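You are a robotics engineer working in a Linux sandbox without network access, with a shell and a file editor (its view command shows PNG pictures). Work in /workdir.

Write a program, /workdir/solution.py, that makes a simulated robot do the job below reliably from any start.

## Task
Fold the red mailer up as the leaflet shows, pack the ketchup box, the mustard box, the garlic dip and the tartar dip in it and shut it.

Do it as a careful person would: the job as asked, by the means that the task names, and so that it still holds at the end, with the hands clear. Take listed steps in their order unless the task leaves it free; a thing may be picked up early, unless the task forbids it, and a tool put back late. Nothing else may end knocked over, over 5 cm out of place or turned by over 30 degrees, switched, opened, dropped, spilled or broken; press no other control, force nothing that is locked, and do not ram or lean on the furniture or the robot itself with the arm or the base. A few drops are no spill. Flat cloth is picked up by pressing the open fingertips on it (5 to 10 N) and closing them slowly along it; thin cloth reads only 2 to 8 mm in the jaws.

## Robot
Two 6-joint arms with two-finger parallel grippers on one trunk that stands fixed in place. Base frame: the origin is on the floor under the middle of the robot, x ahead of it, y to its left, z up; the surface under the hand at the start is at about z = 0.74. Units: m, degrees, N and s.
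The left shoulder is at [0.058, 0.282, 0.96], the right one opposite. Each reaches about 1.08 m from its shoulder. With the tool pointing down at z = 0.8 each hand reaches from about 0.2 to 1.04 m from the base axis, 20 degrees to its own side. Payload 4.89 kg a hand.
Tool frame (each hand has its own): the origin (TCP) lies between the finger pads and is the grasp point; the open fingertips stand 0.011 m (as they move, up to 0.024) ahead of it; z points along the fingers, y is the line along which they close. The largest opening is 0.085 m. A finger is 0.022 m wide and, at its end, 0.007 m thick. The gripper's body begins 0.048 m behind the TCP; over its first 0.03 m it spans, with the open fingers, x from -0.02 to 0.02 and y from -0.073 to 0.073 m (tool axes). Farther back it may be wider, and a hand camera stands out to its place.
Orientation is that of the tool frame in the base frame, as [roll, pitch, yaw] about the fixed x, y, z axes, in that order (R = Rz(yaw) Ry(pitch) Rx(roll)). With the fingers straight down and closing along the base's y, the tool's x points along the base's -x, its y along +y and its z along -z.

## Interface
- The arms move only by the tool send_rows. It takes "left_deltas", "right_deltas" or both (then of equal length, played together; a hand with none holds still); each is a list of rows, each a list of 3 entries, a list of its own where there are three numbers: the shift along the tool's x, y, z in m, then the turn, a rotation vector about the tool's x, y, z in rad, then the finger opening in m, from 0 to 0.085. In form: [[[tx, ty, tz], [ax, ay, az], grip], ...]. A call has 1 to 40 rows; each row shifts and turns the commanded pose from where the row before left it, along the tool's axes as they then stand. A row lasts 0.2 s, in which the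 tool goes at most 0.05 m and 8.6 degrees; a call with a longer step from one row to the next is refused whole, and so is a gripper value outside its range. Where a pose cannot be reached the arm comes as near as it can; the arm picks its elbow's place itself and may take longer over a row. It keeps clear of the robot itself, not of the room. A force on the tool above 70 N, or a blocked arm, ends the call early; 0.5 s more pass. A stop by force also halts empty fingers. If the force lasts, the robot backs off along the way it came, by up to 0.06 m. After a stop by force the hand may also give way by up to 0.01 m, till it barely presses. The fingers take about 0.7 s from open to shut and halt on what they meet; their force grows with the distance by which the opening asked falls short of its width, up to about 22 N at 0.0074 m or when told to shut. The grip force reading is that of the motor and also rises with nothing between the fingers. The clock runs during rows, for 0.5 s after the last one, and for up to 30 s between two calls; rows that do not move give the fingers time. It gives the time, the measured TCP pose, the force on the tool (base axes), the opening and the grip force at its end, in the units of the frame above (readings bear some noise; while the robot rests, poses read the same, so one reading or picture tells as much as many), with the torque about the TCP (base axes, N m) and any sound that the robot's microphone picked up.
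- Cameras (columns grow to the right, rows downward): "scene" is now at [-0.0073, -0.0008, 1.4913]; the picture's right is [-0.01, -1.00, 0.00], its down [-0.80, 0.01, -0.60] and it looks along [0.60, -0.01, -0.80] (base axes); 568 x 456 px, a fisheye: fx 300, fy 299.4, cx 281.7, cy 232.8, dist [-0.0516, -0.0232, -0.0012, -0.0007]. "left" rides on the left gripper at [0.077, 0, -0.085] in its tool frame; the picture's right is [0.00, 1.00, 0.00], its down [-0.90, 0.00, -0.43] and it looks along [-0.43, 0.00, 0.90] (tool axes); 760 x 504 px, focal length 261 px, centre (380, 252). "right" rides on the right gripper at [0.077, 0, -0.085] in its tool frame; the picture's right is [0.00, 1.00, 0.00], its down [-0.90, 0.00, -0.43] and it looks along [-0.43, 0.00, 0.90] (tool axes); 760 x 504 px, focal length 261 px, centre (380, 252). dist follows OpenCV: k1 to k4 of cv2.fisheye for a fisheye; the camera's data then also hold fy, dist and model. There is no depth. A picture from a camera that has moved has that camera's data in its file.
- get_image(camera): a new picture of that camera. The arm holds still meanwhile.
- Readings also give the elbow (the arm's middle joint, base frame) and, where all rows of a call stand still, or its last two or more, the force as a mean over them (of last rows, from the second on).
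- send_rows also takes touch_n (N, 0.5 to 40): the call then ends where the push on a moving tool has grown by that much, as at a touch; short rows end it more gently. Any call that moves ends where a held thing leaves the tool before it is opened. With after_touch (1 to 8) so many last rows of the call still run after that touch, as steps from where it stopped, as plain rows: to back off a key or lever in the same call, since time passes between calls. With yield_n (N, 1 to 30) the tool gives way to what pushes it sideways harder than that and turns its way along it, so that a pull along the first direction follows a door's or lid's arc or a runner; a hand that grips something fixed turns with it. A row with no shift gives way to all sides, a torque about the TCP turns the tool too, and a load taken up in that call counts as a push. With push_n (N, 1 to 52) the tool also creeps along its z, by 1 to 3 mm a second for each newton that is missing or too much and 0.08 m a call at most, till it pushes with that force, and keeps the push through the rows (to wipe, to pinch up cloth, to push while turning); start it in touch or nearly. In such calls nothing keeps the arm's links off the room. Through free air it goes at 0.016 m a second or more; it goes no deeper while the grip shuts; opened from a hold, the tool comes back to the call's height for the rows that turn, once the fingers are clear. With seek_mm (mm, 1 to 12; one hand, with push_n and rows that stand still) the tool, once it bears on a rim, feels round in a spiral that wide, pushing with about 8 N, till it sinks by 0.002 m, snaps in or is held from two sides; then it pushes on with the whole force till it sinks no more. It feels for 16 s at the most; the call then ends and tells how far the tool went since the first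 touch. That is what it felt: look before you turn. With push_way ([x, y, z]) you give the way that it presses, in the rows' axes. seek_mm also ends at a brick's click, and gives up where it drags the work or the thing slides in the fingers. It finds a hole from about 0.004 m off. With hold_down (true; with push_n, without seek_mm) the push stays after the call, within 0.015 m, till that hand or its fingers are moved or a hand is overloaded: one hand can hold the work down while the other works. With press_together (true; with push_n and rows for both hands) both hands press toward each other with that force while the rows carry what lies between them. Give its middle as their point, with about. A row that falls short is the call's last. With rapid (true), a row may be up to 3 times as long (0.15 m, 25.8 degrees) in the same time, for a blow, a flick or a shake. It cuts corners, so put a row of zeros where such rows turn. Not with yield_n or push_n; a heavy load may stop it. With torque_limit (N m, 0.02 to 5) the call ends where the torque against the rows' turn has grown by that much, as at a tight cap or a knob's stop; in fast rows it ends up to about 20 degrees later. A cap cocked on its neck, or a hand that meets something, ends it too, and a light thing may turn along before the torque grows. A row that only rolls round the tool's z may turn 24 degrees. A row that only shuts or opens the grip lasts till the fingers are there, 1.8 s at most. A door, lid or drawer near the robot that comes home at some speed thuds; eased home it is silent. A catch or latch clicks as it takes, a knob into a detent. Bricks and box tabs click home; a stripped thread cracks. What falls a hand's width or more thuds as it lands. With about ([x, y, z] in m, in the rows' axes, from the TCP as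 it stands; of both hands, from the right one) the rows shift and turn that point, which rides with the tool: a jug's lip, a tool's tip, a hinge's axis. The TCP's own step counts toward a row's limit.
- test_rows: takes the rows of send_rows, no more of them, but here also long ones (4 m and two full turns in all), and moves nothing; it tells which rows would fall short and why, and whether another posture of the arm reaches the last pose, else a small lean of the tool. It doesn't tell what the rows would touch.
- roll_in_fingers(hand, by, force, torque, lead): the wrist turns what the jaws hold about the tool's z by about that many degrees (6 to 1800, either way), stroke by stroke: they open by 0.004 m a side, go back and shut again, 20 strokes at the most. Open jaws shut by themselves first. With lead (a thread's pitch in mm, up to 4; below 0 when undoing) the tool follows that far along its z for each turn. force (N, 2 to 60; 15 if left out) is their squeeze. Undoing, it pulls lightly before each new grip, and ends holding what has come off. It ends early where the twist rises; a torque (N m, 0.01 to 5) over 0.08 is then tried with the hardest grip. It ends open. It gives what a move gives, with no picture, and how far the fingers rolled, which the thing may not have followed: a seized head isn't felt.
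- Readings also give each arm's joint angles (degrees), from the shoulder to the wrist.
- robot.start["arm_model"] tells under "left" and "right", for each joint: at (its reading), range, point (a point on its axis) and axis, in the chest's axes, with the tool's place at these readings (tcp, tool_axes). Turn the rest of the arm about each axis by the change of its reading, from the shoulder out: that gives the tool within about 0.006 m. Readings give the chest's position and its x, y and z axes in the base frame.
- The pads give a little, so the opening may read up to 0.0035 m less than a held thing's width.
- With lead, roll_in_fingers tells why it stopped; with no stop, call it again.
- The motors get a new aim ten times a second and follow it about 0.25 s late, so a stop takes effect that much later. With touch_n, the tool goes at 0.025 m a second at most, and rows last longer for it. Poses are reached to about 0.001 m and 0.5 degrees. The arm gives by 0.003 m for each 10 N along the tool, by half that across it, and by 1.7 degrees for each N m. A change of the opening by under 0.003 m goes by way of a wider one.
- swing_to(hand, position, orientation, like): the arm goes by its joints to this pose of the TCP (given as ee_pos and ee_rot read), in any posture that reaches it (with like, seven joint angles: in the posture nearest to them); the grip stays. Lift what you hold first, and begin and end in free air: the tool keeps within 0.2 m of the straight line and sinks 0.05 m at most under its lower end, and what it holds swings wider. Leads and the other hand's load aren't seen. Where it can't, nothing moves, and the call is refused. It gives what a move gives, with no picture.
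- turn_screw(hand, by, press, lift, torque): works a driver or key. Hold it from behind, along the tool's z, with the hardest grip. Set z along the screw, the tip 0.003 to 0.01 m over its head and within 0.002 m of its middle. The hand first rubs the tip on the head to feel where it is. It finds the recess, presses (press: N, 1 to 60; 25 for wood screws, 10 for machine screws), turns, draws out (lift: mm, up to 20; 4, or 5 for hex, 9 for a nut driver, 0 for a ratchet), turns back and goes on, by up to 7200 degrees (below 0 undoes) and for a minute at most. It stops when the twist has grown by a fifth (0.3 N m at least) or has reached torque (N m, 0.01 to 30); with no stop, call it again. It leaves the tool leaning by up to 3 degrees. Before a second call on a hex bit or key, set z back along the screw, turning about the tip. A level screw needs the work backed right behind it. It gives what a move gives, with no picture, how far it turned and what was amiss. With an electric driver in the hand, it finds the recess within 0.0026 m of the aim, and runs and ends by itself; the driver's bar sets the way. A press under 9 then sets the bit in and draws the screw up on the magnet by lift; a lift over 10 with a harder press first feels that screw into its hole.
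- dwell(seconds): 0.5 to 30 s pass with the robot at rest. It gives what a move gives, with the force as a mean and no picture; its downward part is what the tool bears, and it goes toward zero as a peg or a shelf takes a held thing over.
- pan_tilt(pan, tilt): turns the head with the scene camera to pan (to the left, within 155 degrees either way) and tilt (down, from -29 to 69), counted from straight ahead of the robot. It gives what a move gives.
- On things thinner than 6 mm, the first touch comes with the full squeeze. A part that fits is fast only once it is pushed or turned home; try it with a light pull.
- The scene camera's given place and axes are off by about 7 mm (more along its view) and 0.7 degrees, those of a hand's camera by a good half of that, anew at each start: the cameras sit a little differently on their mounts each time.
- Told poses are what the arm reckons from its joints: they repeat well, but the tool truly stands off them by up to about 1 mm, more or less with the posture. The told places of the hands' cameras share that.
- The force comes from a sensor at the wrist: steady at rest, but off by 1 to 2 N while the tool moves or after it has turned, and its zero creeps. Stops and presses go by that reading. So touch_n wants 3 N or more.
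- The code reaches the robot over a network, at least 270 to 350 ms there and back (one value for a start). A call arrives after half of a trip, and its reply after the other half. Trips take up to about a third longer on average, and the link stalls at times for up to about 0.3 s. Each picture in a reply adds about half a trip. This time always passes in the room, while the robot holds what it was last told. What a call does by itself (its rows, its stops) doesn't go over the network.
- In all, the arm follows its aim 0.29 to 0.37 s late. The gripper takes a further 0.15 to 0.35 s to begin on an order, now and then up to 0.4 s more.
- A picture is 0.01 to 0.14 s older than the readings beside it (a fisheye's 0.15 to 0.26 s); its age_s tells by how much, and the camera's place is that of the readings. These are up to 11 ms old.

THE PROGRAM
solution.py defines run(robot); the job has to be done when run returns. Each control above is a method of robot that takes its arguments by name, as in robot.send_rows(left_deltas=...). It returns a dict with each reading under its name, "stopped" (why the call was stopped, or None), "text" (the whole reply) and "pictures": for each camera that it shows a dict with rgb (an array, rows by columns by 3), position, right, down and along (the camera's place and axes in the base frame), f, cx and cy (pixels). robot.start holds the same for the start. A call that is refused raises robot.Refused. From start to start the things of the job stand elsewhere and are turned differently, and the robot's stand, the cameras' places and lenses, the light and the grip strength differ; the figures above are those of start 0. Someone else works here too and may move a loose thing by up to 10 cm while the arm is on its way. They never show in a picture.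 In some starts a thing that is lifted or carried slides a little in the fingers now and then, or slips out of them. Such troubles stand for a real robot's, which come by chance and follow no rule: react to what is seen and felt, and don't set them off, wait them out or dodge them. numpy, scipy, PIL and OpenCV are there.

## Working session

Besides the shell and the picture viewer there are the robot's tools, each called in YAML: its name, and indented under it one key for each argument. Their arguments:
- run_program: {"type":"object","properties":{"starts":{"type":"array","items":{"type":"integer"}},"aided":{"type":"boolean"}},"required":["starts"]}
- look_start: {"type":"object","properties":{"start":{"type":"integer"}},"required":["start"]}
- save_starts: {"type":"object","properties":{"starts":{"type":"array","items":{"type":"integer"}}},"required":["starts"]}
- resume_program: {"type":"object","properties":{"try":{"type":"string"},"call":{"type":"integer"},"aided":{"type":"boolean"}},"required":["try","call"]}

Start 0 reads:
time_s: 0.0
left_ee_pos: [0.6862, 0.2787, 0.9751]
left_ee_rot: [-180.0, 0.0, -179.9]
left_contact_force: [0.0, 0.0, 0.0]
left_ft_torque: [0.0, 0.0, 0.0]
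left_width: 0.0853
left_grasp_force: 0.0
left_joint angles: [0.7, 22.2, 0.0, 88.2, 110.4, 90.0, 0.8]
left_elbow: [0.2201, 0.411, 1.354]
right_ee_pos: [0.6467, -0.3382, 1.0593]
right_ee_rot: [-180.0, 0.0, -180.0]
right_contact_force: [0.0, 0.0, 0.0]
right_ft_torque: [0.0, 0.0, 0.0]
right_width: 0.0853
right_grasp_force: 0.0
right_joint angles: [-5.2, 12.5, 0.0, 88.3, 100.8, 90.0, -5.2]
right_elbow: [0.1518, -0.4211, 1.3751]
chest position: [-0.0001, 0.0001, 0.9599]
chest axes: [[1.0, 0.0004, 0.0], [-0.0004, 1.0, 0.0], [0.0, 0.0, 1.0]]
head pan, tilt: [-0.5, 53.3]
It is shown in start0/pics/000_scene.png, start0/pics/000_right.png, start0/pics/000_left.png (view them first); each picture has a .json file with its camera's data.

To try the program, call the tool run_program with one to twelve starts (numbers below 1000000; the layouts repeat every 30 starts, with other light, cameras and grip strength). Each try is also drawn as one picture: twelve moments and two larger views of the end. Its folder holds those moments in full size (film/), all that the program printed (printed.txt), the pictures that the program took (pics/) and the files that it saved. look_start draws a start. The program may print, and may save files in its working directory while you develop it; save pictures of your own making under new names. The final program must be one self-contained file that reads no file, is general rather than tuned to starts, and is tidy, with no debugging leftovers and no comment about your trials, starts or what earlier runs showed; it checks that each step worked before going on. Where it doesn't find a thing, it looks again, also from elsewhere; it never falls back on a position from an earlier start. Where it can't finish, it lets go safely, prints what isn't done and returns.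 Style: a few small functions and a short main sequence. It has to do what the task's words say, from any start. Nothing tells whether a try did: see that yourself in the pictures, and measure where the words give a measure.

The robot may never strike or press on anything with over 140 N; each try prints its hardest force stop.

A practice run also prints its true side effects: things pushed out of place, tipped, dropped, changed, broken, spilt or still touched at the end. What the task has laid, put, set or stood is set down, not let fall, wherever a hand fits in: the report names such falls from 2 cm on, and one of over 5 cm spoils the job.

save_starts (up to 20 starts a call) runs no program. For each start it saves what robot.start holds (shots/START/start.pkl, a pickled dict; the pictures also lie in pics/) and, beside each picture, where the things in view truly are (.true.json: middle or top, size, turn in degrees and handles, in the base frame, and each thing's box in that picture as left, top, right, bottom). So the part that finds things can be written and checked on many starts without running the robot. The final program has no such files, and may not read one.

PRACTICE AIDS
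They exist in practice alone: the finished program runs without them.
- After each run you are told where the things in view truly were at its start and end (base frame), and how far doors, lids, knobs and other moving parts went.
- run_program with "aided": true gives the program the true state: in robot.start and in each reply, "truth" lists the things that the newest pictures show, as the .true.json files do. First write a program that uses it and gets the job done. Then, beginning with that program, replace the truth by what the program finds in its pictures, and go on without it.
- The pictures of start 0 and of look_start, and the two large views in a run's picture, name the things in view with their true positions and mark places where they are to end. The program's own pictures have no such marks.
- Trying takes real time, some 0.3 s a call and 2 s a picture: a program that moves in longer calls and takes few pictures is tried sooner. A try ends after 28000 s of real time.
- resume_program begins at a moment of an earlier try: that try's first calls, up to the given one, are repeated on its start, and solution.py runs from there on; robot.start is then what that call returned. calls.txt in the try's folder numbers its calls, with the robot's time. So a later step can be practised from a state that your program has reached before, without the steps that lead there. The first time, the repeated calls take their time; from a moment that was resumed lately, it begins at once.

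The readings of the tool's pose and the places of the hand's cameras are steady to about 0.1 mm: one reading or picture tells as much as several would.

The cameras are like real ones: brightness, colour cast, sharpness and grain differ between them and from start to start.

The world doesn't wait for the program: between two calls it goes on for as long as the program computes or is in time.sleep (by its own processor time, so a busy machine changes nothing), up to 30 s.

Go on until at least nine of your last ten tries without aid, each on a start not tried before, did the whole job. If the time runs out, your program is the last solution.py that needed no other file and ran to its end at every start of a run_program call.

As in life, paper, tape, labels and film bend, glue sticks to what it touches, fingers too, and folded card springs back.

```bash
cd /workdir; ls -laR . | head -50; cat start0/pics/*.json; nproc; free -g
```

```text
.:
total 16
drwxr-xr-x  4 agent agent 4096 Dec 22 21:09 .
drwxr-xr-x 22 root  root  4096 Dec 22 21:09 ..
drwxr-xr-x  2 agent agent 4096 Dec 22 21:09 pics
drwxr-xr-x  3 agent agent 4096 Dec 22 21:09 start0

./pics:
total 8
drwxr-xr-x 2 agent agent 4096 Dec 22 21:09 .
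drwxr-xr-x 4 agent agent 4096 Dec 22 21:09 ..

./start0:
total 12
drwxr-xr-x 3 agent agent 4096 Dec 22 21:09 .
drwxr-xr-x 4 agent agent 4096 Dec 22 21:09 ..
drwxr-xr-x 2 agent agent 4096 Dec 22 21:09 pics

./start0/pics:
total 1412
drwxr-xr-x 2 agent agent   4096 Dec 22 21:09 .
drwxr-xr-x 3 agent agent   4096 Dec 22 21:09 ..
-rw-r--r-- 1 agent agent    196 Jan  1  1970 000_left.json
-rw-r--r-- 1 agent agent 429548 Jan  1  1970 000_left.png
-rw-r--r-- 1 agent agent    194 Jan  1  1970 000_right.json
-rw-r--r-- 1 agent agent 606261 Jan  1  1970 000_right.png
-rw-r--r-- 1 agent agent    277 Jan  1  1970 000_scene.json
-rw-r--r-- 1 agent agent 384224 Jan  1  1970 000_scene.png
{"position": [0.6105, 0.2795, 1.0599], "right": [-0.0011, 1.0, -0.002], "down": [0.9025, 0.0018, 0.4308], "along": [0.4308, -0.0014, -0.9025], "f": 261.0, "cx": 380.0, "cy": 252.0, "age_s": 0.012}{"position": [0.571, -0.3381, 1.1426], "right": [-0.0, 1.0, -0.0019], "down": [0.9024, 0.0009, 0.4309], "along": [0.4309, -0.0017, -0.9024], "f": 261.0, "cx": 380.0, "cy": 252.0, "age_s": 0.019}{"position": [-0.0073, -0.0008, 1.4913], "right": [-0.0091, -1.0, 0.0], "down": [-0.8014, 0.0073, -0.5981], "along": [0.5981, -0.0055, -0.8014], "f": 300.0, "cx": 281.7, "cy": 232.8, "fy": 299.4, "dist": [-0.0516, -0.0232, -0.0012, -0.0007], "model": "fisheye", "age_s": 0.226}2
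               total        used        free      shared  buff/cache   available
Mem:               3           0           3           0           0           3
Swap:              0           0           0
```

View /workdir/start0/pics/000_scene.png

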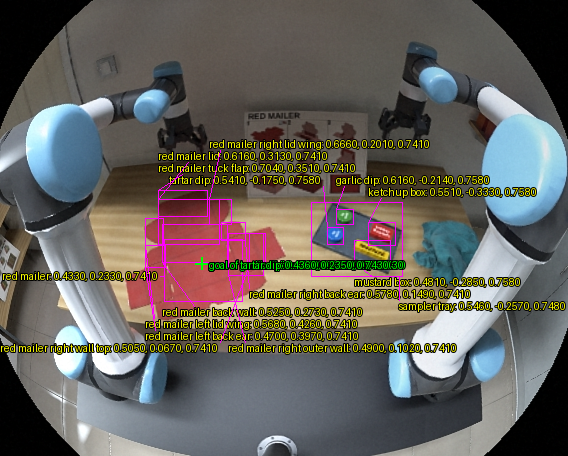

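View /workdir/start0/pics/000_right.png

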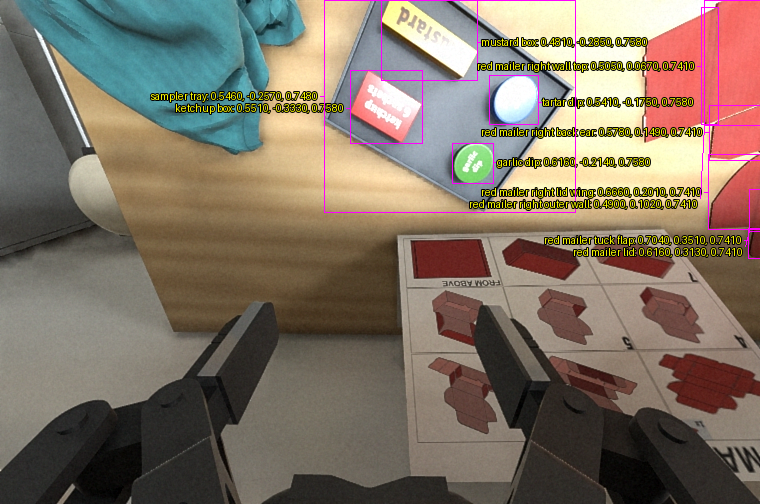

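View /workdir/start0/pics/000_left.png

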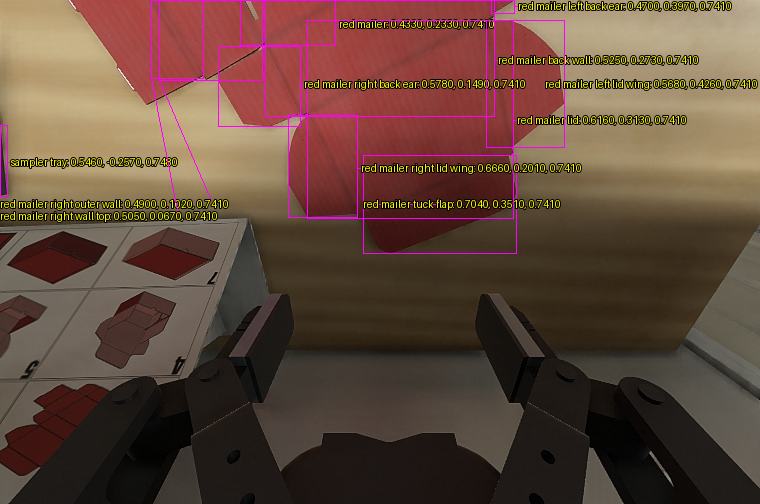

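save_starts:
  starts: [0,1,2,3,4,5,6,7,8,9,10,11,12,13,14,15,16,17,18,19]

```text
shots/0: start.pkl, pics/000_scene.true.json, pics/000_right.true.json, pics/000_left.true.json
shots/1: start.pkl, pics/000_scene.true.json, pics/000_right.true.json, pics/000_left.true.json
shots/2: start.pkl, pics/000_scene.true.json, pics/000_right.true.json, pics/000_left.true.json
shots/3: start.pkl, pics/000_scene.true.json, pics/000_right.true.json, pics/000_left.true.json
shots/4: start.pkl, pics/000_scene.true.json, pics/000_right.true.json, pics/000_left.true.json
shots/5: start.pkl, pics/000_scene.true.json, pics/000_right.true.json, pics/000_left.true.json
shots/6: start.pkl, pics/000_scene.true.json, pics/000_right.true.json, pics/000_left.true.json
shots/7: start.pkl, pics/000_scene.true.json, pics/000_right.true.json, pics/000_left.true.json
shots/8: start.pkl, pics/000_scene.true.json, pics/000_right.true.json, pics/000_left.true.json
shots/9: start.pkl, pics/000_scene.true.json, pics/000_right.true.json, pics/000_left.true.json
shots/10: start.pkl, pics/000_scene.true.json, pics/000_right.true.json, pics/000_left.true.json
shots/11: start.pkl, pics/000_scene.true.json, pics/000_right.true.json, pics/000_left.true.json
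shots/12: start.pkl, pics/000_scene.true.json, pics/000_right.true.json, pics/000_left.true.json
shots/13: start.pkl, pics/000_scene.true.json, pics/000_right.true.json, pics/000_left.true.json
shots/14: start.pkl, pics/000_scene.true.json, pics/000_right.true.json, pics/000_left.true.json
shots/15: start.pkl, pics/000_scene.true.json, pics/000_right.true.json, pics/000_left.true.json
shots/16: start.pkl, pics/000_scene.true.json, pics/000_right.true.json, pics/000_left.true.json
shots/17: start.pkl, pics/000_scene.true.json, pics/000_right.true.json, pics/000_left.true.json
shots/18: start.pkl, pics/000_scene.true.json, pics/000_right.true.json, pics/000_left.true.json
shots/19: start.pkl, pics/000_scene.true.json, pics/000_right.true.json, pics/000_left.true.json
```

save_starts:
  starts: [20,21,22,23,24,25,26,27,28,29]

```text
shots/20: start.pkl, pics/000_scene.true.json, pics/000_right.true.json, pics/000_left.true.json
shots/21: start.pkl, pics/000_scene.true.json, pics/000_right.true.json, pics/000_left.true.json
shots/22: start.pkl, pics/000_scene.true.json, pics/000_right.true.json, pics/000_left.true.json
shots/23: start.pkl, pics/000_scene.true.json, pics/000_right.true.json, pics/000_left.true.json
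shots/24: start.pkl, pics/000_scene.true.json, pics/000_right.true.json, pics/000_left.true.json
shots/25: start.pkl, pics/000_scene.true.json, pics/000_right.true.json, pics/000_left.true.json
shots/26: start.pkl, pics/000_scene.true.json, pics/000_right.true.json, pics/000_left.true.json
shots/27: start.pkl, pics/000_scene.true.json, pics/000_right.true.json, pics/000_left.true.json
shots/28: start.pkl, pics/000_scene.true.json, pics/000_right.true.json, pics/000_left.true.json
shots/29: start.pkl, pics/000_scene.true.json, pics/000_right.true.json, pics/000_left.true.json
```

```bash
cd /workdir; cat shots/0/pics/000_scene.true.json; echo; python3 -c "
import pickle
s=pickle.load(open('shots/0/start.pkl','rb'))
for k,v in s.items():
    if k!='pictures': print(k,':',v)
print({k:(v if k!='rgb' else v.shape) for k,v in s['pictures']['scene'].items()})
"; python3 -V; pip list 2>/dev/null
```

```text
{"time_s": 0.0, "things": [{"name": "red mailer", "centre": [0.433, 0.233, 0.741], "size": [0.216, 0.133, 0.003], "yaw": -66.0, "tilt": 0, "foot_top_z": [0.74, 0.743], "box": [164, 239, 242, 301]}, {"name": "ketchup box", "centre": [0.551, -0.333, 0.758], "size": [0.075, 0.05, 0.02], "yaw": -118.0, "tilt": 0, "foot_top_z": [0.748, 0.768], "box": [368, 222, 395, 245]}, {"name": "red mailer inside", "top": [0.436, 0.235, 0.743], "size": [0.172, 0.106], "yaw": -66.0}, {"name": "mustard box", "centre": [0.481, -0.285, 0.758], "size": [0.11, 0.028, 0.021], "yaw": -118.0, "tilt": 0, "foot_top_z": [0.748, 0.769], "box": [354, 240, 390, 263]}, {"name": "garlic dip", "centre": [0.616, -0.214, 0.758], "size": [0.052, 0.052, 0.021], "yaw": 152.0, "tilt": 0, "foot_top_z": [0.748, 0.769], "box": [336, 209, 353, 224]}, {"name": "tartar dip", "centre": [0.541, -0.175, 0.758], "size": [0.052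, 0.052, 0.021], "yaw": 152.0, "tilt": 0, "foot_top_z": [0.748, 0.769], "box": [327, 227, 343, 244]}, {"name": "red mailer tuck flap", "centre": [0.704, 0.351, 0.741], "handles": [[0.725, 0.36, 0.741]], "moves": "turns", "axis": [0.4, -0.92, 0.0], "pivot": [0.676, 0.339, 0.741], "now": -0.0, "shut_open": [90.0, 0.0], "box": [158, 190, 207, 216]}, {"name": "red mailer lid", "centre": [0.616, 0.313, 0.741], "moves": "turns", "axis": [0.4, -0.92, 0.0], "pivot": [0.557, 0.287, 0.741], "now": 0.0, "shut_open": [90.0, 0.0], "box": [158, 199, 219, 244]}, {"name": "red mailer right lid wing", "centre": [0.666, 0.201, 0.741], "handles": [[0.689, 0.182, 0.741]], "moves": "turns", "axis": [-0.92, -0.4, 0.0], "pivot": [0.654, 0.223, 0.741], "now": 0.0, "shut_open": [90.0, 0.0], "box": [209, 199, 231, 224]}, {"name": "red mailer back wall", "centre": [0.525, 0.273, 0.741], "moves": "turns", "axis": [0.4, -0.92, 0.0], "pivot": [0.494, 0.26, 0.741], "now": -0.0, "shut_open": [90.0, 0.0], "box": [162, 224, 227, 262]}, {"name": "red mailer right back ear", "centre": [0.578, 0.149, 0.741], "handles": [[0.584, 0.125, 0.741]], "moves": "turns", "axis": [-0.92, -0.4, 0.0], "pivot": [0.568, 0.178, 0.741], "now": 0.0, "shut_open": [90.0, 0.0], "box": [221, 222, 245, 240]}, {"name": "red mailer left lid wing", "centre": [0.568, 0.426, 0.741], "handles": [[0.571, 0.456, 0.741]], "moves": "turns", "axis": [0.92, 0.4, 0.0], "pivot": [0.576, 0.401, 0.741], "now": 0.0, "shut_open": [90.0, 0.0], "box": [145, 218, 163, 245]}, {"name": "red mailer left back ear", "centre": [0.47, 0.397, 0.741], "handles": [[0.457, 0.417, 0.741]], "moves": "turns", "axis": [0.92, 0.4, 0.0], "pivot": [0.484, 0.37, 0.741], "now": 0.0, "shut_open": [90.0, 0.0], "box": [145, 245, 165, 267]}, {"name": "sampler tray", "centre":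 [0.546, -0.257, 0.748], "size": [0.18, 0.26, 0.017], "yaw": 152.0, "tilt": 0, "foot_top_z": [0.74, 0.757], "box": [311, 202, 402, 276]}, {"name": "red mailer right outer wall", "centre": [0.49, 0.102, 0.741], "moves": "turns", "axis": [-0.92, -0.4, 0.0], "pivot": [0.476, 0.134, 0.741], "now": 0.0, "shut_open": [90.0, 0.0], "box": [228, 233, 263, 275]}, {"name": "red mailer right wall top", "centre": [0.505, 0.067, 0.741], "moves": "turns", "axis": [-0.92, -0.4, 0.0], "pivot": [0.503, 0.071, 0.741], "now": 0.0, "shut_open": [90.0, 0.0], "box": [249, 233, 265, 265]}]}
stopped : None
text : time_s: 0.0
left_ee_pos: [0.6862, 0.2787, 0.9751]
left_ee_rot: [-180.0, 0.0, -179.9]
left_contact_force: [0.0, 0.0, 0.0]
left_ft_torque: [0.0, 0.0, 0.0]
left_width: 0.0853
left_grasp_force: 0.0
left_joint angles: [0.7, 22.2, 0.0, 88.2, 110.4, 90.0, 0.8]
left_elbow: [0.2201, 0.411, 1.354]
right_ee_pos: [0.6467, -0.3382, 1.0593]
right_ee_rot: [-180.0, 0.0, -180.0]
right_contact_force: [0.0, 0.0, 0.0]
right_ft_torque: [0.0, 0.0, 0.0]
right_width: 0.0853
right_grasp_force: 0.0
right_joint angles: [-5.2, 12.5, 0.0, 88.3, 100.8, 90.0, -5.2]
right_elbow: [0.1518, -0.4211, 1.3751]
chest position: [-0.0001, 0.0001, 0.9599]
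chest axes: [[1.0, 0.0004, 0.0], [-0.0004, 1.0, 0.0], [0.0, 0.0, 1.0]]
head pan, tilt: [-0.5, 53.3]
time_s : 0.0
left_ee_pos : [0.6862, 0.2787, 0.9751]
left_ee_rot : [-180.0, 0.0, -179.9]
left_contact_force : [0.0, 0.0, 0.0]
left_ft_torque : [0.0, 0.0, 0.0]
left_width : 0.0853
left_grasp_force : 0.0
left_joint angles : [0.7, 22.2, 0.0, 88.2, 110.4, 90.0, 0.8]
left_elbow : [0.2201, 0.411, 1.354]
right_ee_pos : [0.6467, -0.3382, 1.0593]
right_ee_rot : [-180.0, 0.0, -180.0]
right_contact_force : [0.0, 0.0, 0.0]
right_ft_torque : [0.0, 0.0, 0.0]
right_width : 0.0853
right_grasp_force : 0.0
right_joint angles : [-5.2, 12.5, 0.0, 88.3, 100.8, 90.0, -5.2]
right_elbow : [0.1518, -0.4211, 1.3751]
chest position : [-0.0001, 0.0001, 0.9599]
chest axes : [[1.0, 0.0004, 0.0], [-0.0004, 1.0, 0.0], [0.0, 0.0, 1.0]]
head pan, tilt : [-0.5, 53.3]
arm_model : {'left': {'at': [0.68, 22.17, 0.0, 88.18, 110.36, 90.0, 0.75], 'range': [[-170.0, 170.0], [-95.0, 112.0], [0.0, 0.0], [2.0, 164.0], [-66.0, 273.0], [-170.0, 170.0], [-175.0, 175.0]], 'point': [[0.06, 0.42, 0.0], [0.0584, 0.282, 0.0], [0.0584, 0.282, 0.0], [0.2203, 0.4111, 0.3936], [0.5878, 0.4067, 0.2573], [0.5863, 0.2797, 0.2573], [0.6863, 0.2785, 0.1573]], 'axis': [[0.0, 0.0, -1.0], [0.0119, 0.9999, 0.0], [0.0, 0.0, 0.0], [0.0119, 0.9999, 0.0], [-0.0119, -0.9999, 0.0], [0.9999, -0.0119, 0.0002], [-0.0002, 0.0001, 1.0]], 'slides': [False, False, False, False, False, False, False], 'tcp': [0.6863, 0.2785, 0.0152], 'tool_axes': [[-1.0, -0.0012, -0.0002], [-0.0012, 1.0, -0.0001], [0.0002, -0.0001, -1.0]]}, 'right': {'at': [-5.17, 12.46, 0.0, 88.34, 100.81, 90.0, -5.17], 'range': [[-170.0, 170.0], [-95.0, 112.0], [0.0, 0.0], [2.0, 164.0], [-66.0, 273.0], [-170.0, 170.0], [-175.0, 175.0]], 'point': [[0.06, -0.42, 0.0], [0.0724, -0.2826,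 0.0], [0.0724, -0.2826, 0.0], [0.152, -0.4213, 0.415], [0.5355, -0.456, 0.3415], [0.5469, -0.3295, 0.3415], [0.6465, -0.3385, 0.2415]], 'axis': [[0.0, 0.0, 1.0], [0.09, 0.9959, 0.0], [0.0, 0.0, 0.0], [0.09, 0.9959, 0.0], [-0.09, -0.9959, 0.0], [-0.9959, 0.09, 0.0], [0.0, -0.0001, -1.0]], 'slides': [False, False, False, False, False, False, False], 'tcp': [0.6465, -0.3385, 0.0994], 'tool_axes': [[-1.0, -0.0001, 0.0], [-0.0001, 1.0, -0.0001], [0.0, -0.0001, -1.0]]}}
{'position': array([-7.3000e-03, -8.0000e-04,  1.4913e+00]), 'right': array([-0.0091, -1.    ,  0.    ]), 'down': array([-0.8014,  0.0073, -0.5981]), 'along': array([ 0.5981, -0.0055, -0.8014]), 'f': 300.0, 'cx': 281.7, 'cy': 232.8, 'fy': 299.4, 'dist': array([-0.0516, -0.0232, -0.0012, -0.0007]), 'model': 'fisheye', 'age_s': 0.226, 'rgb': (456, 568, 3)}
Python 3.13.15
```

```bash
cd /workdir; python3 -c "
import json,pickle,numpy as np
from PIL import Image
ims=[]
for i in range(30):
    T={}
    for c in ('scene','left','right'):
        for t in json.load(open(f'shots/{i}/pics/000_{c}.true.json'))['things']: T[t['name']]=t
    s=pickle.load(open(f'shots/{i}/start.pkl','rb'))
    ims.append(s['pictures']['scene']['rgb'])
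    print(i, s['chest position'], s['head pan, tilt'])
    for n,t in T.items():
        if 'size' in t: print('    ',n,t.get('centre',t.get('top')),t['size'],t['yaw'])
for k in range(3):
    sub=ims[k*12:k*12+12]
    while len(sub)<12: sub.append(sub[0]*0)
    Image.fromarray(np.vstack([np.hstack([x[60:380] for x in sub[r*3:r*3+3]]) for r in range(4)])).save(f'pics/all{k}.png')
"; python3 -c "import numpy,scipy,cv2;print(numpy.__version__,scipy.__version__,cv2.__version__)"; python3 -c "import mujoco"; python3 -c "import matplotlib"; which gcc g++ cc
```

```text
0 [-0.0001, 0.0001, 0.9599] [-0.5, 53.3]
     red mailer [0.433, 0.233, 0.741] [0.216, 0.133, 0.003] -66.0
     ketchup box [0.551, -0.333, 0.758] [0.075, 0.05, 0.02] -118.0
     red mailer inside [0.436, 0.235, 0.743] [0.172, 0.106] -66.0
     mustard box [0.481, -0.285, 0.758] [0.11, 0.028, 0.021] -118.0
     garlic dip [0.616, -0.214, 0.758] [0.052, 0.052, 0.021] 152.0
     tartar dip [0.541, -0.175, 0.758] [0.052, 0.052, 0.021] 152.0
     sampler tray [0.546, -0.257, 0.748] [0.18, 0.26, 0.017] 152.0
1 [0.0001, 0.0001, 0.9601] [0.5, 60.9]
     red mailer [0.41, 0.349, 0.741] [0.216, 0.133, 0.003] -108.0
     ketchup box [0.442, -0.162, 0.758] [0.075, 0.05, 0.02] -165.0
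     red mailer inside [0.414, 0.348, 0.743] [0.172, 0.106] -108.0
     mustard box [0.43, -0.077, 0.758] [0.11, 0.028, 0.021] -165.0
     garlic dip [0.573, -0.13, 0.758] [0.052, 0.052, 0.021] 105.0
     tartar dip [0.552, -0.049, 0.758] [0.052, 0.052, 0.021] 105.0
     mailer leaflet [0.775, -0.1, 0.873] [0.42, 0.193, 0.265] -88.0
     sampler tray [0.495, -0.107, 0.748] [0.18, 0.26, 0.017] 105.0
2 [-0.0001, 0.0, 0.96] [16.5, 42.1]
     red mailer [0.381, 0.187, 0.741] [0.216, 0.133, 0.003] -90.0
     ketchup box [0.465, -0.179, 0.758] [0.075, 0.05, 0.02] 32.0
     red mailer inside [0.385, 0.186, 0.743] [0.172, 0.106] -90.0
     mustard box [0.502, -0.257, 0.758] [0.11, 0.028, 0.021] 32.0
     garlic dip [0.35, -0.249, 0.758] [0.052, 0.052, 0.021] -58.0
     tartar dip [0.394, -0.32, 0.758] [0.052, 0.052, 0.021] -58.0
     mailer leaflet [0.718, -0.28, 0.873] [0.42, 0.193, 0.265] -87.0
     sampler tray [0.431, -0.248, 0.748] [0.18, 0.26, 0.017] -58.0
3 [-0.0001, 0.0001, 0.96] [-3.2, 53.5]
     red mailer [0.518, 0.065, 0.741] [0.216, 0.133, 0.003] -40.0
     ketchup box [0.488, -0.286, 0.758] [0.075, 0.05, 0.02] 152.0
     red mailer inside [0.521, 0.068, 0.743] [0.172, 0.106] -40.0
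     mustard box [0.536, -0.215, 0.758] [0.11, 0.028, 0.021] 152.0
     garlic dip [0.606, -0.35, 0.758] [0.052, 0.052, 0.021] 62.0
     tartar dip [0.645, -0.276, 0.758] [0.052, 0.052, 0.021] 62.0
     sampler tray [0.564, -0.28, 0.748] [0.18, 0.26, 0.017] 62.0
4 [-0.0, -0.0001, 0.96] [-30.8, 68.8]
     red mailer [0.42, 0.186, 0.741] [0.216, 0.133, 0.003] -114.0
     ketchup box [0.316, -0.241, 0.758] [0.075, 0.05, 0.02] 121.0
     red mailer inside [0.424, 0.184, 0.743] [0.172, 0.106] -114.0
     mustard box [0.394, -0.205, 0.758] [0.11, 0.028, 0.021] 121.0
     garlic dip [0.385, -0.357, 0.758] [0.052, 0.052, 0.021] 31.0
     tartar dip [0.456, -0.313, 0.758] [0.052, 0.052, 0.021] 31.0
     mailer leaflet [0.764, -0.241, 0.873] [0.42, 0.193, 0.265] -91.0
5 [-0.0001, 0.0002, 0.9601] [0.7, 58.6]
     red mailer [0.429, 0.349, 0.741] [0.216, 0.133, 0.003] -113.0
     ketchup box [0.447, -0.158, 0.758] [0.075, 0.05, 0.02] -54.0
     red mailer inside [0.433, 0.348, 0.743] [0.172, 0.106] -113.0
     mustard box [0.372, -0.2, 0.758] [0.11, 0.028, 0.021] -54.0
     garlic dip [0.37, -0.048, 0.758] [0.052, 0.052, 0.021] -144.0
     tartar dip [0.302, -0.096, 0.758] [0.052, 0.052, 0.021] -144.0
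     mailer leaflet [0.68, -0.111, 0.873] [0.42, 0.193, 0.265] -95.0
     sampler tray [0.376, -0.129, 0.748] [0.18, 0.26, 0.017] -144.0
6 [0.0001, 0.0002, 0.96] [-13.8, 57.4]
     red mailer [0.456, 0.168, 0.741] [0.216, 0.133, 0.003] -80.0
     ketchup box [0.649, -0.211, 0.758] [0.075, 0.05, 0.02] -16.0
     red mailer inside [0.46, 0.169, 0.743] [0.172, 0.106] -80.0
     mustard box [0.616, -0.289, 0.758] [0.11, 0.028, 0.021] -16.0
     garlic dip [0.52, -0.171, 0.758] [0.052, 0.052, 0.021] -106.0
     tartar dip [0.497, -0.252, 0.758] [0.052, 0.052, 0.021] -106.0
     sampler tray [0.576, -0.231, 0.748] [0.18, 0.26, 0.017] -106.0
     mailer leaflet [0.85, -0.156, 0.873] [0.42, 0.193, 0.265] -93.0
7 [0.0002, 0.0001, 0.9601] [-10.4, 58.9]
     red mailer [0.45, 0.233, 0.741] [0.216, 0.133, 0.003] -68.0
     ketchup box [0.452, -0.238, 0.758] [0.075, 0.05, 0.02] -80.0
     red mailer inside [0.454, 0.235, 0.743] [0.172, 0.106] -68.0
     mustard box [0.366, -0.243, 0.758] [0.11, 0.028, 0.021] -80.0
     garlic dip [0.43, -0.105, 0.758] [0.052, 0.052, 0.021] -170.0
     tartar dip [0.348, -0.119, 0.758] [0.052, 0.052, 0.021] -170.0
     mailer leaflet [0.721, -0.167, 0.873] [0.42, 0.193, 0.265] -91.0
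     sampler tray [0.401, -0.181, 0.748] [0.18, 0.26, 0.017] -170.0
8 [-0.0001, 0.0001, 0.9599] [9.3, 59.0]
     red mailer [0.441, 0.232, 0.741] [0.216, 0.133, 0.003] -37.0
     ketchup box [0.443, -0.248, 0.758] [0.075, 0.05, 0.02] -174.0
     red mailer inside [0.444, 0.235, 0.743] [0.172, 0.106] -37.0
     mustard box [0.444, -0.163, 0.758] [0.11, 0.028, 0.021] -174.0
     garlic dip [0.577, -0.236, 0.758] [0.052, 0.052, 0.021] 96.0
     tartar dip [0.568, -0.152, 0.758] [0.052, 0.052, 0.021] 96.0
     mailer leaflet [0.758, -0.199, 0.873] [0.42, 0.193, 0.265] -91.0
     sampler tray [0.503, -0.202, 0.748] [0.18, 0.26, 0.017] 96.0
9 [-0.0002, 0.0, 0.9601] [0.5, 49.2]
     red mailer [0.483, 0.184, 0.741] [0.216, 0.133, 0.003] -85.0
     ketchup box [0.513, -0.283, 0.758] [0.075, 0.05, 0.02] 139.0
     red mailer inside [0.487, 0.184, 0.743] [0.172, 0.106] -85.0
     mustard box [0.576, -0.226, 0.758] [0.11, 0.028, 0.021] 139.0
     garlic dip [0.613, -0.373, 0.758] [0.052, 0.052, 0.021] 49.0
     tartar dip [0.668, -0.31, 0.758] [0.052, 0.052, 0.021] 49.0
10 [-0.0001, -0.0, 0.9601] [14.4, 53.7]
     red mailer [0.472, 0.34, 0.741] [0.216, 0.133, 0.003] -54.0
     ketchup box [0.598, -0.182, 0.758] [0.075, 0.05, 0.02] -106.0
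     red mailer inside [0.475, 0.342, 0.743] [0.172, 0.106] -54.0
     mustard box [0.519, -0.149, 0.758] [0.11, 0.028, 0.021] -106.0
     garlic dip [0.637, -0.053, 0.758] [0.052, 0.052, 0.021] 164.0
     tartar dip [0.556, -0.03, 0.758] [0.052, 0.052, 0.021] 164.0
     mailer leaflet [0.818, -0.023, 0.873] [0.42, 0.193, 0.265] -89.0
     sampler tray [0.577, -0.109, 0.748] [0.18, 0.26, 0.017] 164.0
11 [0.0, -0.0001, 0.9598] [3.1, 57.6]
     red mailer [0.495, 0.245, 0.741] [0.216, 0.133, 0.003] -87.0
     ketchup box [0.562, -0.336, 0.758] [0.075, 0.05, 0.02] -94.0
     red mailer inside [0.499, 0.245, 0.743] [0.172, 0.106] -87.0
     mustard box [0.478, -0.32, 0.758] [0.11, 0.028, 0.021] -94.0
     garlic dip [0.573, -0.202, 0.758] [0.052, 0.052, 0.021] 176.0
     tartar dip [0.489, -0.196, 0.758] [0.052, 0.052, 0.021] 176.0
     sampler tray [0.526, -0.269, 0.748] [0.18, 0.26, 0.017] 176.0
     mailer leaflet [0.787, -0.194, 0.873] [0.42, 0.193, 0.265] -99.0
12 [-0.0, 0.0001, 0.9601] [-7.8, 45.5]
     red mailer [0.445, 0.242, 0.741] [0.216, 0.133, 0.003] -85.0
     ketchup box [0.404, -0.399, 0.758] [0.075, 0.05, 0.02] 179.0
     red mailer inside [0.449, 0.243, 0.743] [0.172, 0.106] -85.0
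     mustard box [0.415, -0.315, 0.758] [0.11, 0.028, 0.021] 179.0
     garlic dip [0.539, -0.403, 0.758] [0.052, 0.052, 0.021] 89.0
     tartar dip [0.54, -0.319, 0.758] [0.052, 0.052, 0.021] 89.0
     sampler tray [0.469, -0.36, 0.748] [0.18, 0.26, 0.017] 89.0
     mailer leaflet [0.734, -0.22, 0.873] [0.42, 0.193, 0.265] -84.0
13 [0.0001, 0.0, 0.9601] [9.2, 61.1]
     red mailer [0.501, 0.198, 0.741] [0.216, 0.133, 0.003] 53.0
     ketchup box [0.344, -0.303, 0.758] [0.075, 0.05, 0.02] 170.0
     red mailer inside [0.498, 0.2, 0.743] [0.172, 0.106] 53.0
     mustard box [0.369, -0.221, 0.758] [0.11, 0.028, 0.021] 170.0
     garlic dip [0.477, -0.329, 0.758] [0.052, 0.052, 0.021] 80.0
     tartar dip [0.492, -0.246, 0.758] [0.052, 0.052, 0.021] 80.0
     mailer leaflet [0.727, -0.213, 0.873] [0.42, 0.193, 0.265] -104.0
     sampler tray [0.415, -0.275, 0.748] [0.18, 0.26, 0.017] 80.0
14 [-0.0, 0.0, 0.96] [22.4, 48.5]
     red mailer [0.514, 0.229, 0.741] [0.216, 0.133, 0.003] -112.0
     ketchup box [0.689, -0.248, 0.758] [0.075, 0.05, 0.02] -68.0
     red mailer inside [0.518, 0.228, 0.743] [0.172, 0.106] -112.0
     mustard box [0.607, -0.271, 0.758] [0.11, 0.028, 0.021] -68.0
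     garlic dip [0.641, -0.122, 0.758] [0.052, 0.052, 0.021] -158.0
     tartar dip [0.563, -0.154, 0.758] [0.052, 0.052, 0.021] -158.0
     sampler tray [0.628, -0.203, 0.748] [0.18, 0.26, 0.017] -158.0
15 [0.0001, 0.0, 0.96] [4.8, 48.0]
     red mailer [0.524, 0.152, 0.741] [0.216, 0.133, 0.003] -122.0
     ketchup box [0.496, -0.338, 0.758] [0.075, 0.05, 0.02] -141.0
     red mailer inside [0.527, 0.149, 0.743] [0.172, 0.106] -122.0
     mustard box [0.451, -0.265, 0.758] [0.11, 0.028, 0.021] -141.0
     garlic dip [0.603, -0.255, 0.758] [0.052, 0.052, 0.021] 129.0
     tartar dip [0.551, -0.189, 0.758] [0.052, 0.052, 0.021] 129.0
     sampler tray [0.522, -0.266, 0.748] [0.18, 0.26, 0.017] 129.0
16 [-0.0001, -0.0, 0.96] [-0.5, 60.5]
     red mailer [0.495, 0.179, 0.741] [0.216, 0.133, 0.003] -63.0
     ketchup box [0.544, -0.246, 0.758] [0.075, 0.05, 0.02] 0.0
     red mailer inside [0.498, 0.181, 0.743] [0.172, 0.106] -63.0
     mustard box [0.533, -0.331, 0.758] [0.11, 0.028, 0.021] 0.0
     garlic dip [0.409, -0.243, 0.758] [0.052, 0.052, 0.021] -90.0
     tartar dip [0.408, -0.327, 0.758] [0.052, 0.052, 0.021] -90.0
     mailer leaflet [0.822, -0.204, 0.873] [0.42, 0.193, 0.265] -77.0
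17 [-0.0, -0.0, 0.9601] [3.6, 46.5]
     red mailer [0.44, 0.235, 0.741] [0.216, 0.133, 0.003] -104.0
     ketchup box [0.348, -0.18, 0.758] [0.075, 0.05, 0.02] 116.0
     red mailer inside [0.444, 0.234, 0.743] [0.172, 0.106] -104.0
     mustard box [0.429, -0.153, 0.758] [0.11, 0.028, 0.021] 116.0
     garlic dip [0.404, -0.303, 0.758] [0.052, 0.052, 0.021] 26.0
     tartar dip [0.48, -0.267, 0.758] [0.052, 0.052, 0.021] 26.0
     mailer leaflet [0.771, -0.254, 0.873] [0.42, 0.193, 0.265] -94.0
     sampler tray [0.412, -0.222, 0.748] [0.18, 0.26, 0.017] 26.0
18 [0.0003, 0.0001, 0.96] [-7.4, 53.4]
     red mailer [0.482, 0.154, 0.741] [0.216, 0.133, 0.003] -96.0
     ketchup box [0.666, -0.324, 0.758] [0.075, 0.05, 0.02] -77.0
     red mailer inside [0.486, 0.153, 0.743] [0.172, 0.106] -96.0
     mustard box [0.581, -0.332, 0.758] [0.11, 0.028, 0.021] -77.0
     garlic dip [0.639, -0.191, 0.758] [0.052, 0.052, 0.021] -167.0
     tartar dip [0.557, -0.21, 0.758] [0.052, 0.052, 0.021] -167.0
     sampler tray [0.613, -0.269, 0.748] [0.18, 0.26, 0.017] -167.0
19 [-0.0, 0.0002, 0.9601] [7.8, 54.1]
     red mailer [0.467, 0.237, 0.741] [0.216, 0.133, 0.003] -106.0
     ketchup box [0.462, -0.159, 0.758] [0.075, 0.05, 0.02] 166.0
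     red mailer inside [0.471, 0.236, 0.743] [0.172, 0.106] -106.0
     mustard box [0.492, -0.079, 0.758] [0.11, 0.028, 0.021] 166.0
     garlic dip [0.592, -0.193, 0.758] [0.052, 0.052, 0.021] 76.0
     tartar dip [0.612, -0.111, 0.758] [0.052, 0.052, 0.021] 76.0
     sampler tray [0.534, -0.135, 0.748] [0.18, 0.26, 0.017] 76.0
     mailer leaflet [0.818, -0.167, 0.873] [0.42, 0.193, 0.265] -87.0
20 [-0.0001, 0.0002, 0.9599] [2.0, 52.0]
     red mailer [0.417, 0.22, 0.741] [0.216, 0.133, 0.003] -68.0
     ketchup box [0.361, -0.281, 0.758] [0.075, 0.05, 0.02] -176.0
     red mailer inside [0.421, 0.222, 0.743] [0.172, 0.106] -68.0
     mustard box [0.365, -0.196, 0.758] [0.11, 0.028, 0.021] -176.0
     garlic dip [0.496, -0.273, 0.758] [0.052, 0.052, 0.021] 94.0
     tartar dip [0.489, -0.189, 0.758] [0.052, 0.052, 0.021] 94.0
     mailer leaflet [0.73, -0.31, 0.873] [0.42, 0.193, 0.265] -77.0
21 [-0.0001, 0.0, 0.9601] [29.8, 68.8]
     red mailer [0.49, 0.264, 0.741] [0.216, 0.133, 0.003] -74.0
     ketchup box [0.354, -0.131, 0.758] [0.075, 0.05, 0.02] 110.0
     red mailer inside [0.494, 0.265, 0.743] [0.172, 0.106] -74.0
     mustard box [0.437, -0.112, 0.758] [0.11, 0.028, 0.021] 110.0
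     garlic dip [0.397, -0.259, 0.758] [0.052, 0.052, 0.021] 20.0
     tartar dip [0.477, -0.231, 0.758] [0.052, 0.052, 0.021] 20.0
     mailer leaflet [0.747, -0.136, 0.873] [0.42, 0.193, 0.265] -92.0
22 [0.0, -0.0, 0.9598] [1.6, 55.3]
     red mailer [0.452, 0.263, 0.741] [0.216, 0.133, 0.003] -69.0
     ketchup box [0.492, -0.201, 0.758] [0.075, 0.05, 0.02] -44.0
     red mailer inside [0.455, 0.265, 0.743] [0.172, 0.106] -69.0
     mustard box [0.425, -0.255, 0.758] [0.11, 0.028, 0.021] -44.0
     garlic dip [0.396, -0.105, 0.758] [0.052, 0.052, 0.021] -134.0
     tartar dip [0.338, -0.165, 0.758] [0.052, 0.052, 0.021] -134.0
     mailer leaflet [0.773, -0.121, 0.873] [0.42, 0.193, 0.265] -81.0
23 [0.0, -0.0001, 0.96] [1.5, 61.0]
     red mailer [0.424, 0.255, 0.741] [0.216, 0.133, 0.003] -76.0
     ketchup box [0.332, -0.166, 0.758] [0.075, 0.05, 0.02] 145.0
     red mailer inside [0.428, 0.256, 0.743] [0.172, 0.106] -76.0
     mustard box [0.389, -0.102, 0.758] [0.11, 0.028, 0.021] 145.0
     garlic dip [0.441, -0.246, 0.758] [0.052, 0.052, 0.021] 55.0
     tartar dip [0.489, -0.177, 0.758] [0.052, 0.052, 0.021] 55.0
     mailer leaflet [0.742, -0.175, 0.873] [0.42, 0.193, 0.265] -87.0
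24 [-0.0, 0.0001, 0.96] [-11.8, 64.9]
     red mailer [0.526, 0.245, 0.741] [0.216, 0.133, 0.003] -74.0
     ketchup box [0.616, -0.253, 0.758] [0.075, 0.05, 0.02] -53.0
     red mailer inside [0.53, 0.246, 0.743] [0.172, 0.106] -74.0
     mustard box [0.542, -0.296, 0.758] [0.11, 0.028, 0.021] -53.0
     garlic dip [0.537, -0.144, 0.758] [0.052, 0.052, 0.021] -143.0
     tartar dip [0.47, -0.194, 0.758] [0.052, 0.052, 0.021] -143.0
     sampler tray [0.545, -0.225, 0.748] [0.18, 0.26, 0.017] -143.0
25 [-0.0001, 0.0001, 0.9598] [-7.2, 57.2]
     red mailer [0.375, 0.145, 0.741] [0.216, 0.133, 0.003] -75.0
     ketchup box [0.541, -0.276, 0.758] [0.075, 0.05, 0.02] 20.0
     red mailer inside [0.379, 0.146, 0.743] [0.172, 0.106] -75.0
     mustard box [0.56, -0.36, 0.758] [0.11, 0.028, 0.021] 20.0
     garlic dip [0.413, -0.32, 0.758] [0.052, 0.052, 0.021] -70.0
     tartar dip [0.441, -0.399, 0.758] [0.052, 0.052, 0.021] -70.0
     sampler tray [0.493, -0.336, 0.748] [0.18, 0.26, 0.017] -70.0
     mailer leaflet [0.761, -0.25, 0.873] [0.42, 0.193, 0.265] -90.0
26 [0.0001, 0.0, 0.9599] [-4.7, 60.6]
     red mailer [0.36, 0.229, 0.741] [0.216, 0.133, 0.003] -95.0
     ketchup box [0.397, -0.217, 0.758] [0.075, 0.05, 0.02] -169.0
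     red mailer inside [0.364, 0.229, 0.743] [0.172, 0.106] -95.0
     mustard box [0.39, -0.131, 0.758] [0.11, 0.028, 0.021] -169.0
     garlic dip [0.53, -0.192, 0.758] [0.052, 0.052, 0.021] 101.0
     tartar dip [0.513, -0.11, 0.758] [0.052, 0.052, 0.021] 101.0
     mailer leaflet [0.744, -0.151, 0.873] [0.42, 0.193, 0.265] -84.0
     sampler tray [0.453, -0.165, 0.748] [0.18, 0.26, 0.017] 101.0
27 [0.0, 0.0001, 0.9601] [-21.5, 68.8]
     red mailer [0.41, 0.321, 0.741] [0.216, 0.133, 0.003] -79.0
     ketchup box [0.331, -0.276, 0.758] [0.075, 0.05, 0.02] 180.0
     red mailer inside [0.414, 0.322, 0.743] [0.172, 0.106] -79.0
     mustard box [0.341, -0.191, 0.758] [0.11, 0.028, 0.021] 180.0
     garlic dip [0.466, -0.278, 0.758] [0.052, 0.052, 0.021] 90.0
     tartar dip [0.466, -0.194, 0.758] [0.052, 0.052, 0.021] 90.0
     mailer leaflet [0.753, -0.146, 0.873] [0.42, 0.193, 0.265] -73.0
28 [-0.0001, 0.0002, 0.9601] [20.9, 42.0]
     red mailer [0.57, 0.299, 0.741] [0.216, 0.133, 0.003] 27.0
     ketchup box [0.58, -0.271, 0.758] [0.075, 0.05, 0.02] -106.0
     red mailer inside [0.568, 0.303, 0.743] [0.172, 0.106] 27.0
     mustard box [0.501, -0.239, 0.758] [0.11, 0.028, 0.021] -106.0
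     garlic dip [0.619, -0.142, 0.758] [0.052, 0.052, 0.021] 164.0
     tartar dip [0.538, -0.119, 0.758] [0.052, 0.052, 0.021] 164.0
     sampler tray [0.559, -0.198, 0.748] [0.18, 0.26, 0.017] 164.0
29 [-0.0001, 0.0001, 0.96] [26.6, 42.5]
     red mailer [0.638, 0.273, 0.741] [0.216, 0.133, 0.003] -57.0
     ketchup box [0.486, -0.206, 0.758] [0.075, 0.05, 0.02] -177.0
     red mailer inside [0.641, 0.275, 0.743] [0.172, 0.106] -57.0
     mustard box [0.491, -0.121, 0.758] [0.11, 0.028, 0.021] -177.0
     garlic dip [0.621, -0.2, 0.758] [0.052, 0.052, 0.021] 93.0
     tartar dip [0.616, -0.116, 0.758] [0.052, 0.052, 0.021] 93.0
     sampler tray [0.548, -0.162, 0.748] [0.18, 0.26, 0.017] 93.0
     mailer leaflet [0.869, -0.147, 0.873] [0.42, 0.193, 0.265] -95.0
2.3.5 1.16.1 4.12.0Traceback (most recent call last):
  File "<string>", line 1, in <module>
    import matplotlib
ModuleNotFoundError: No module named 'matplotlib'
which: no gcc in (/usr/local/sbin:/usr/local/bin:/usr/sbin:/usr/bin:/sbin:/bin)
which: no g++ in (/usr/local/sbin:/usr/local/bin:/usr/sbin:/usr/bin:/sbin:/bin)
which: no cc in (/usr/local/sbin:/usr/local/bin:/usr/sbin:/usr/bin:/sbin:/bin)
```

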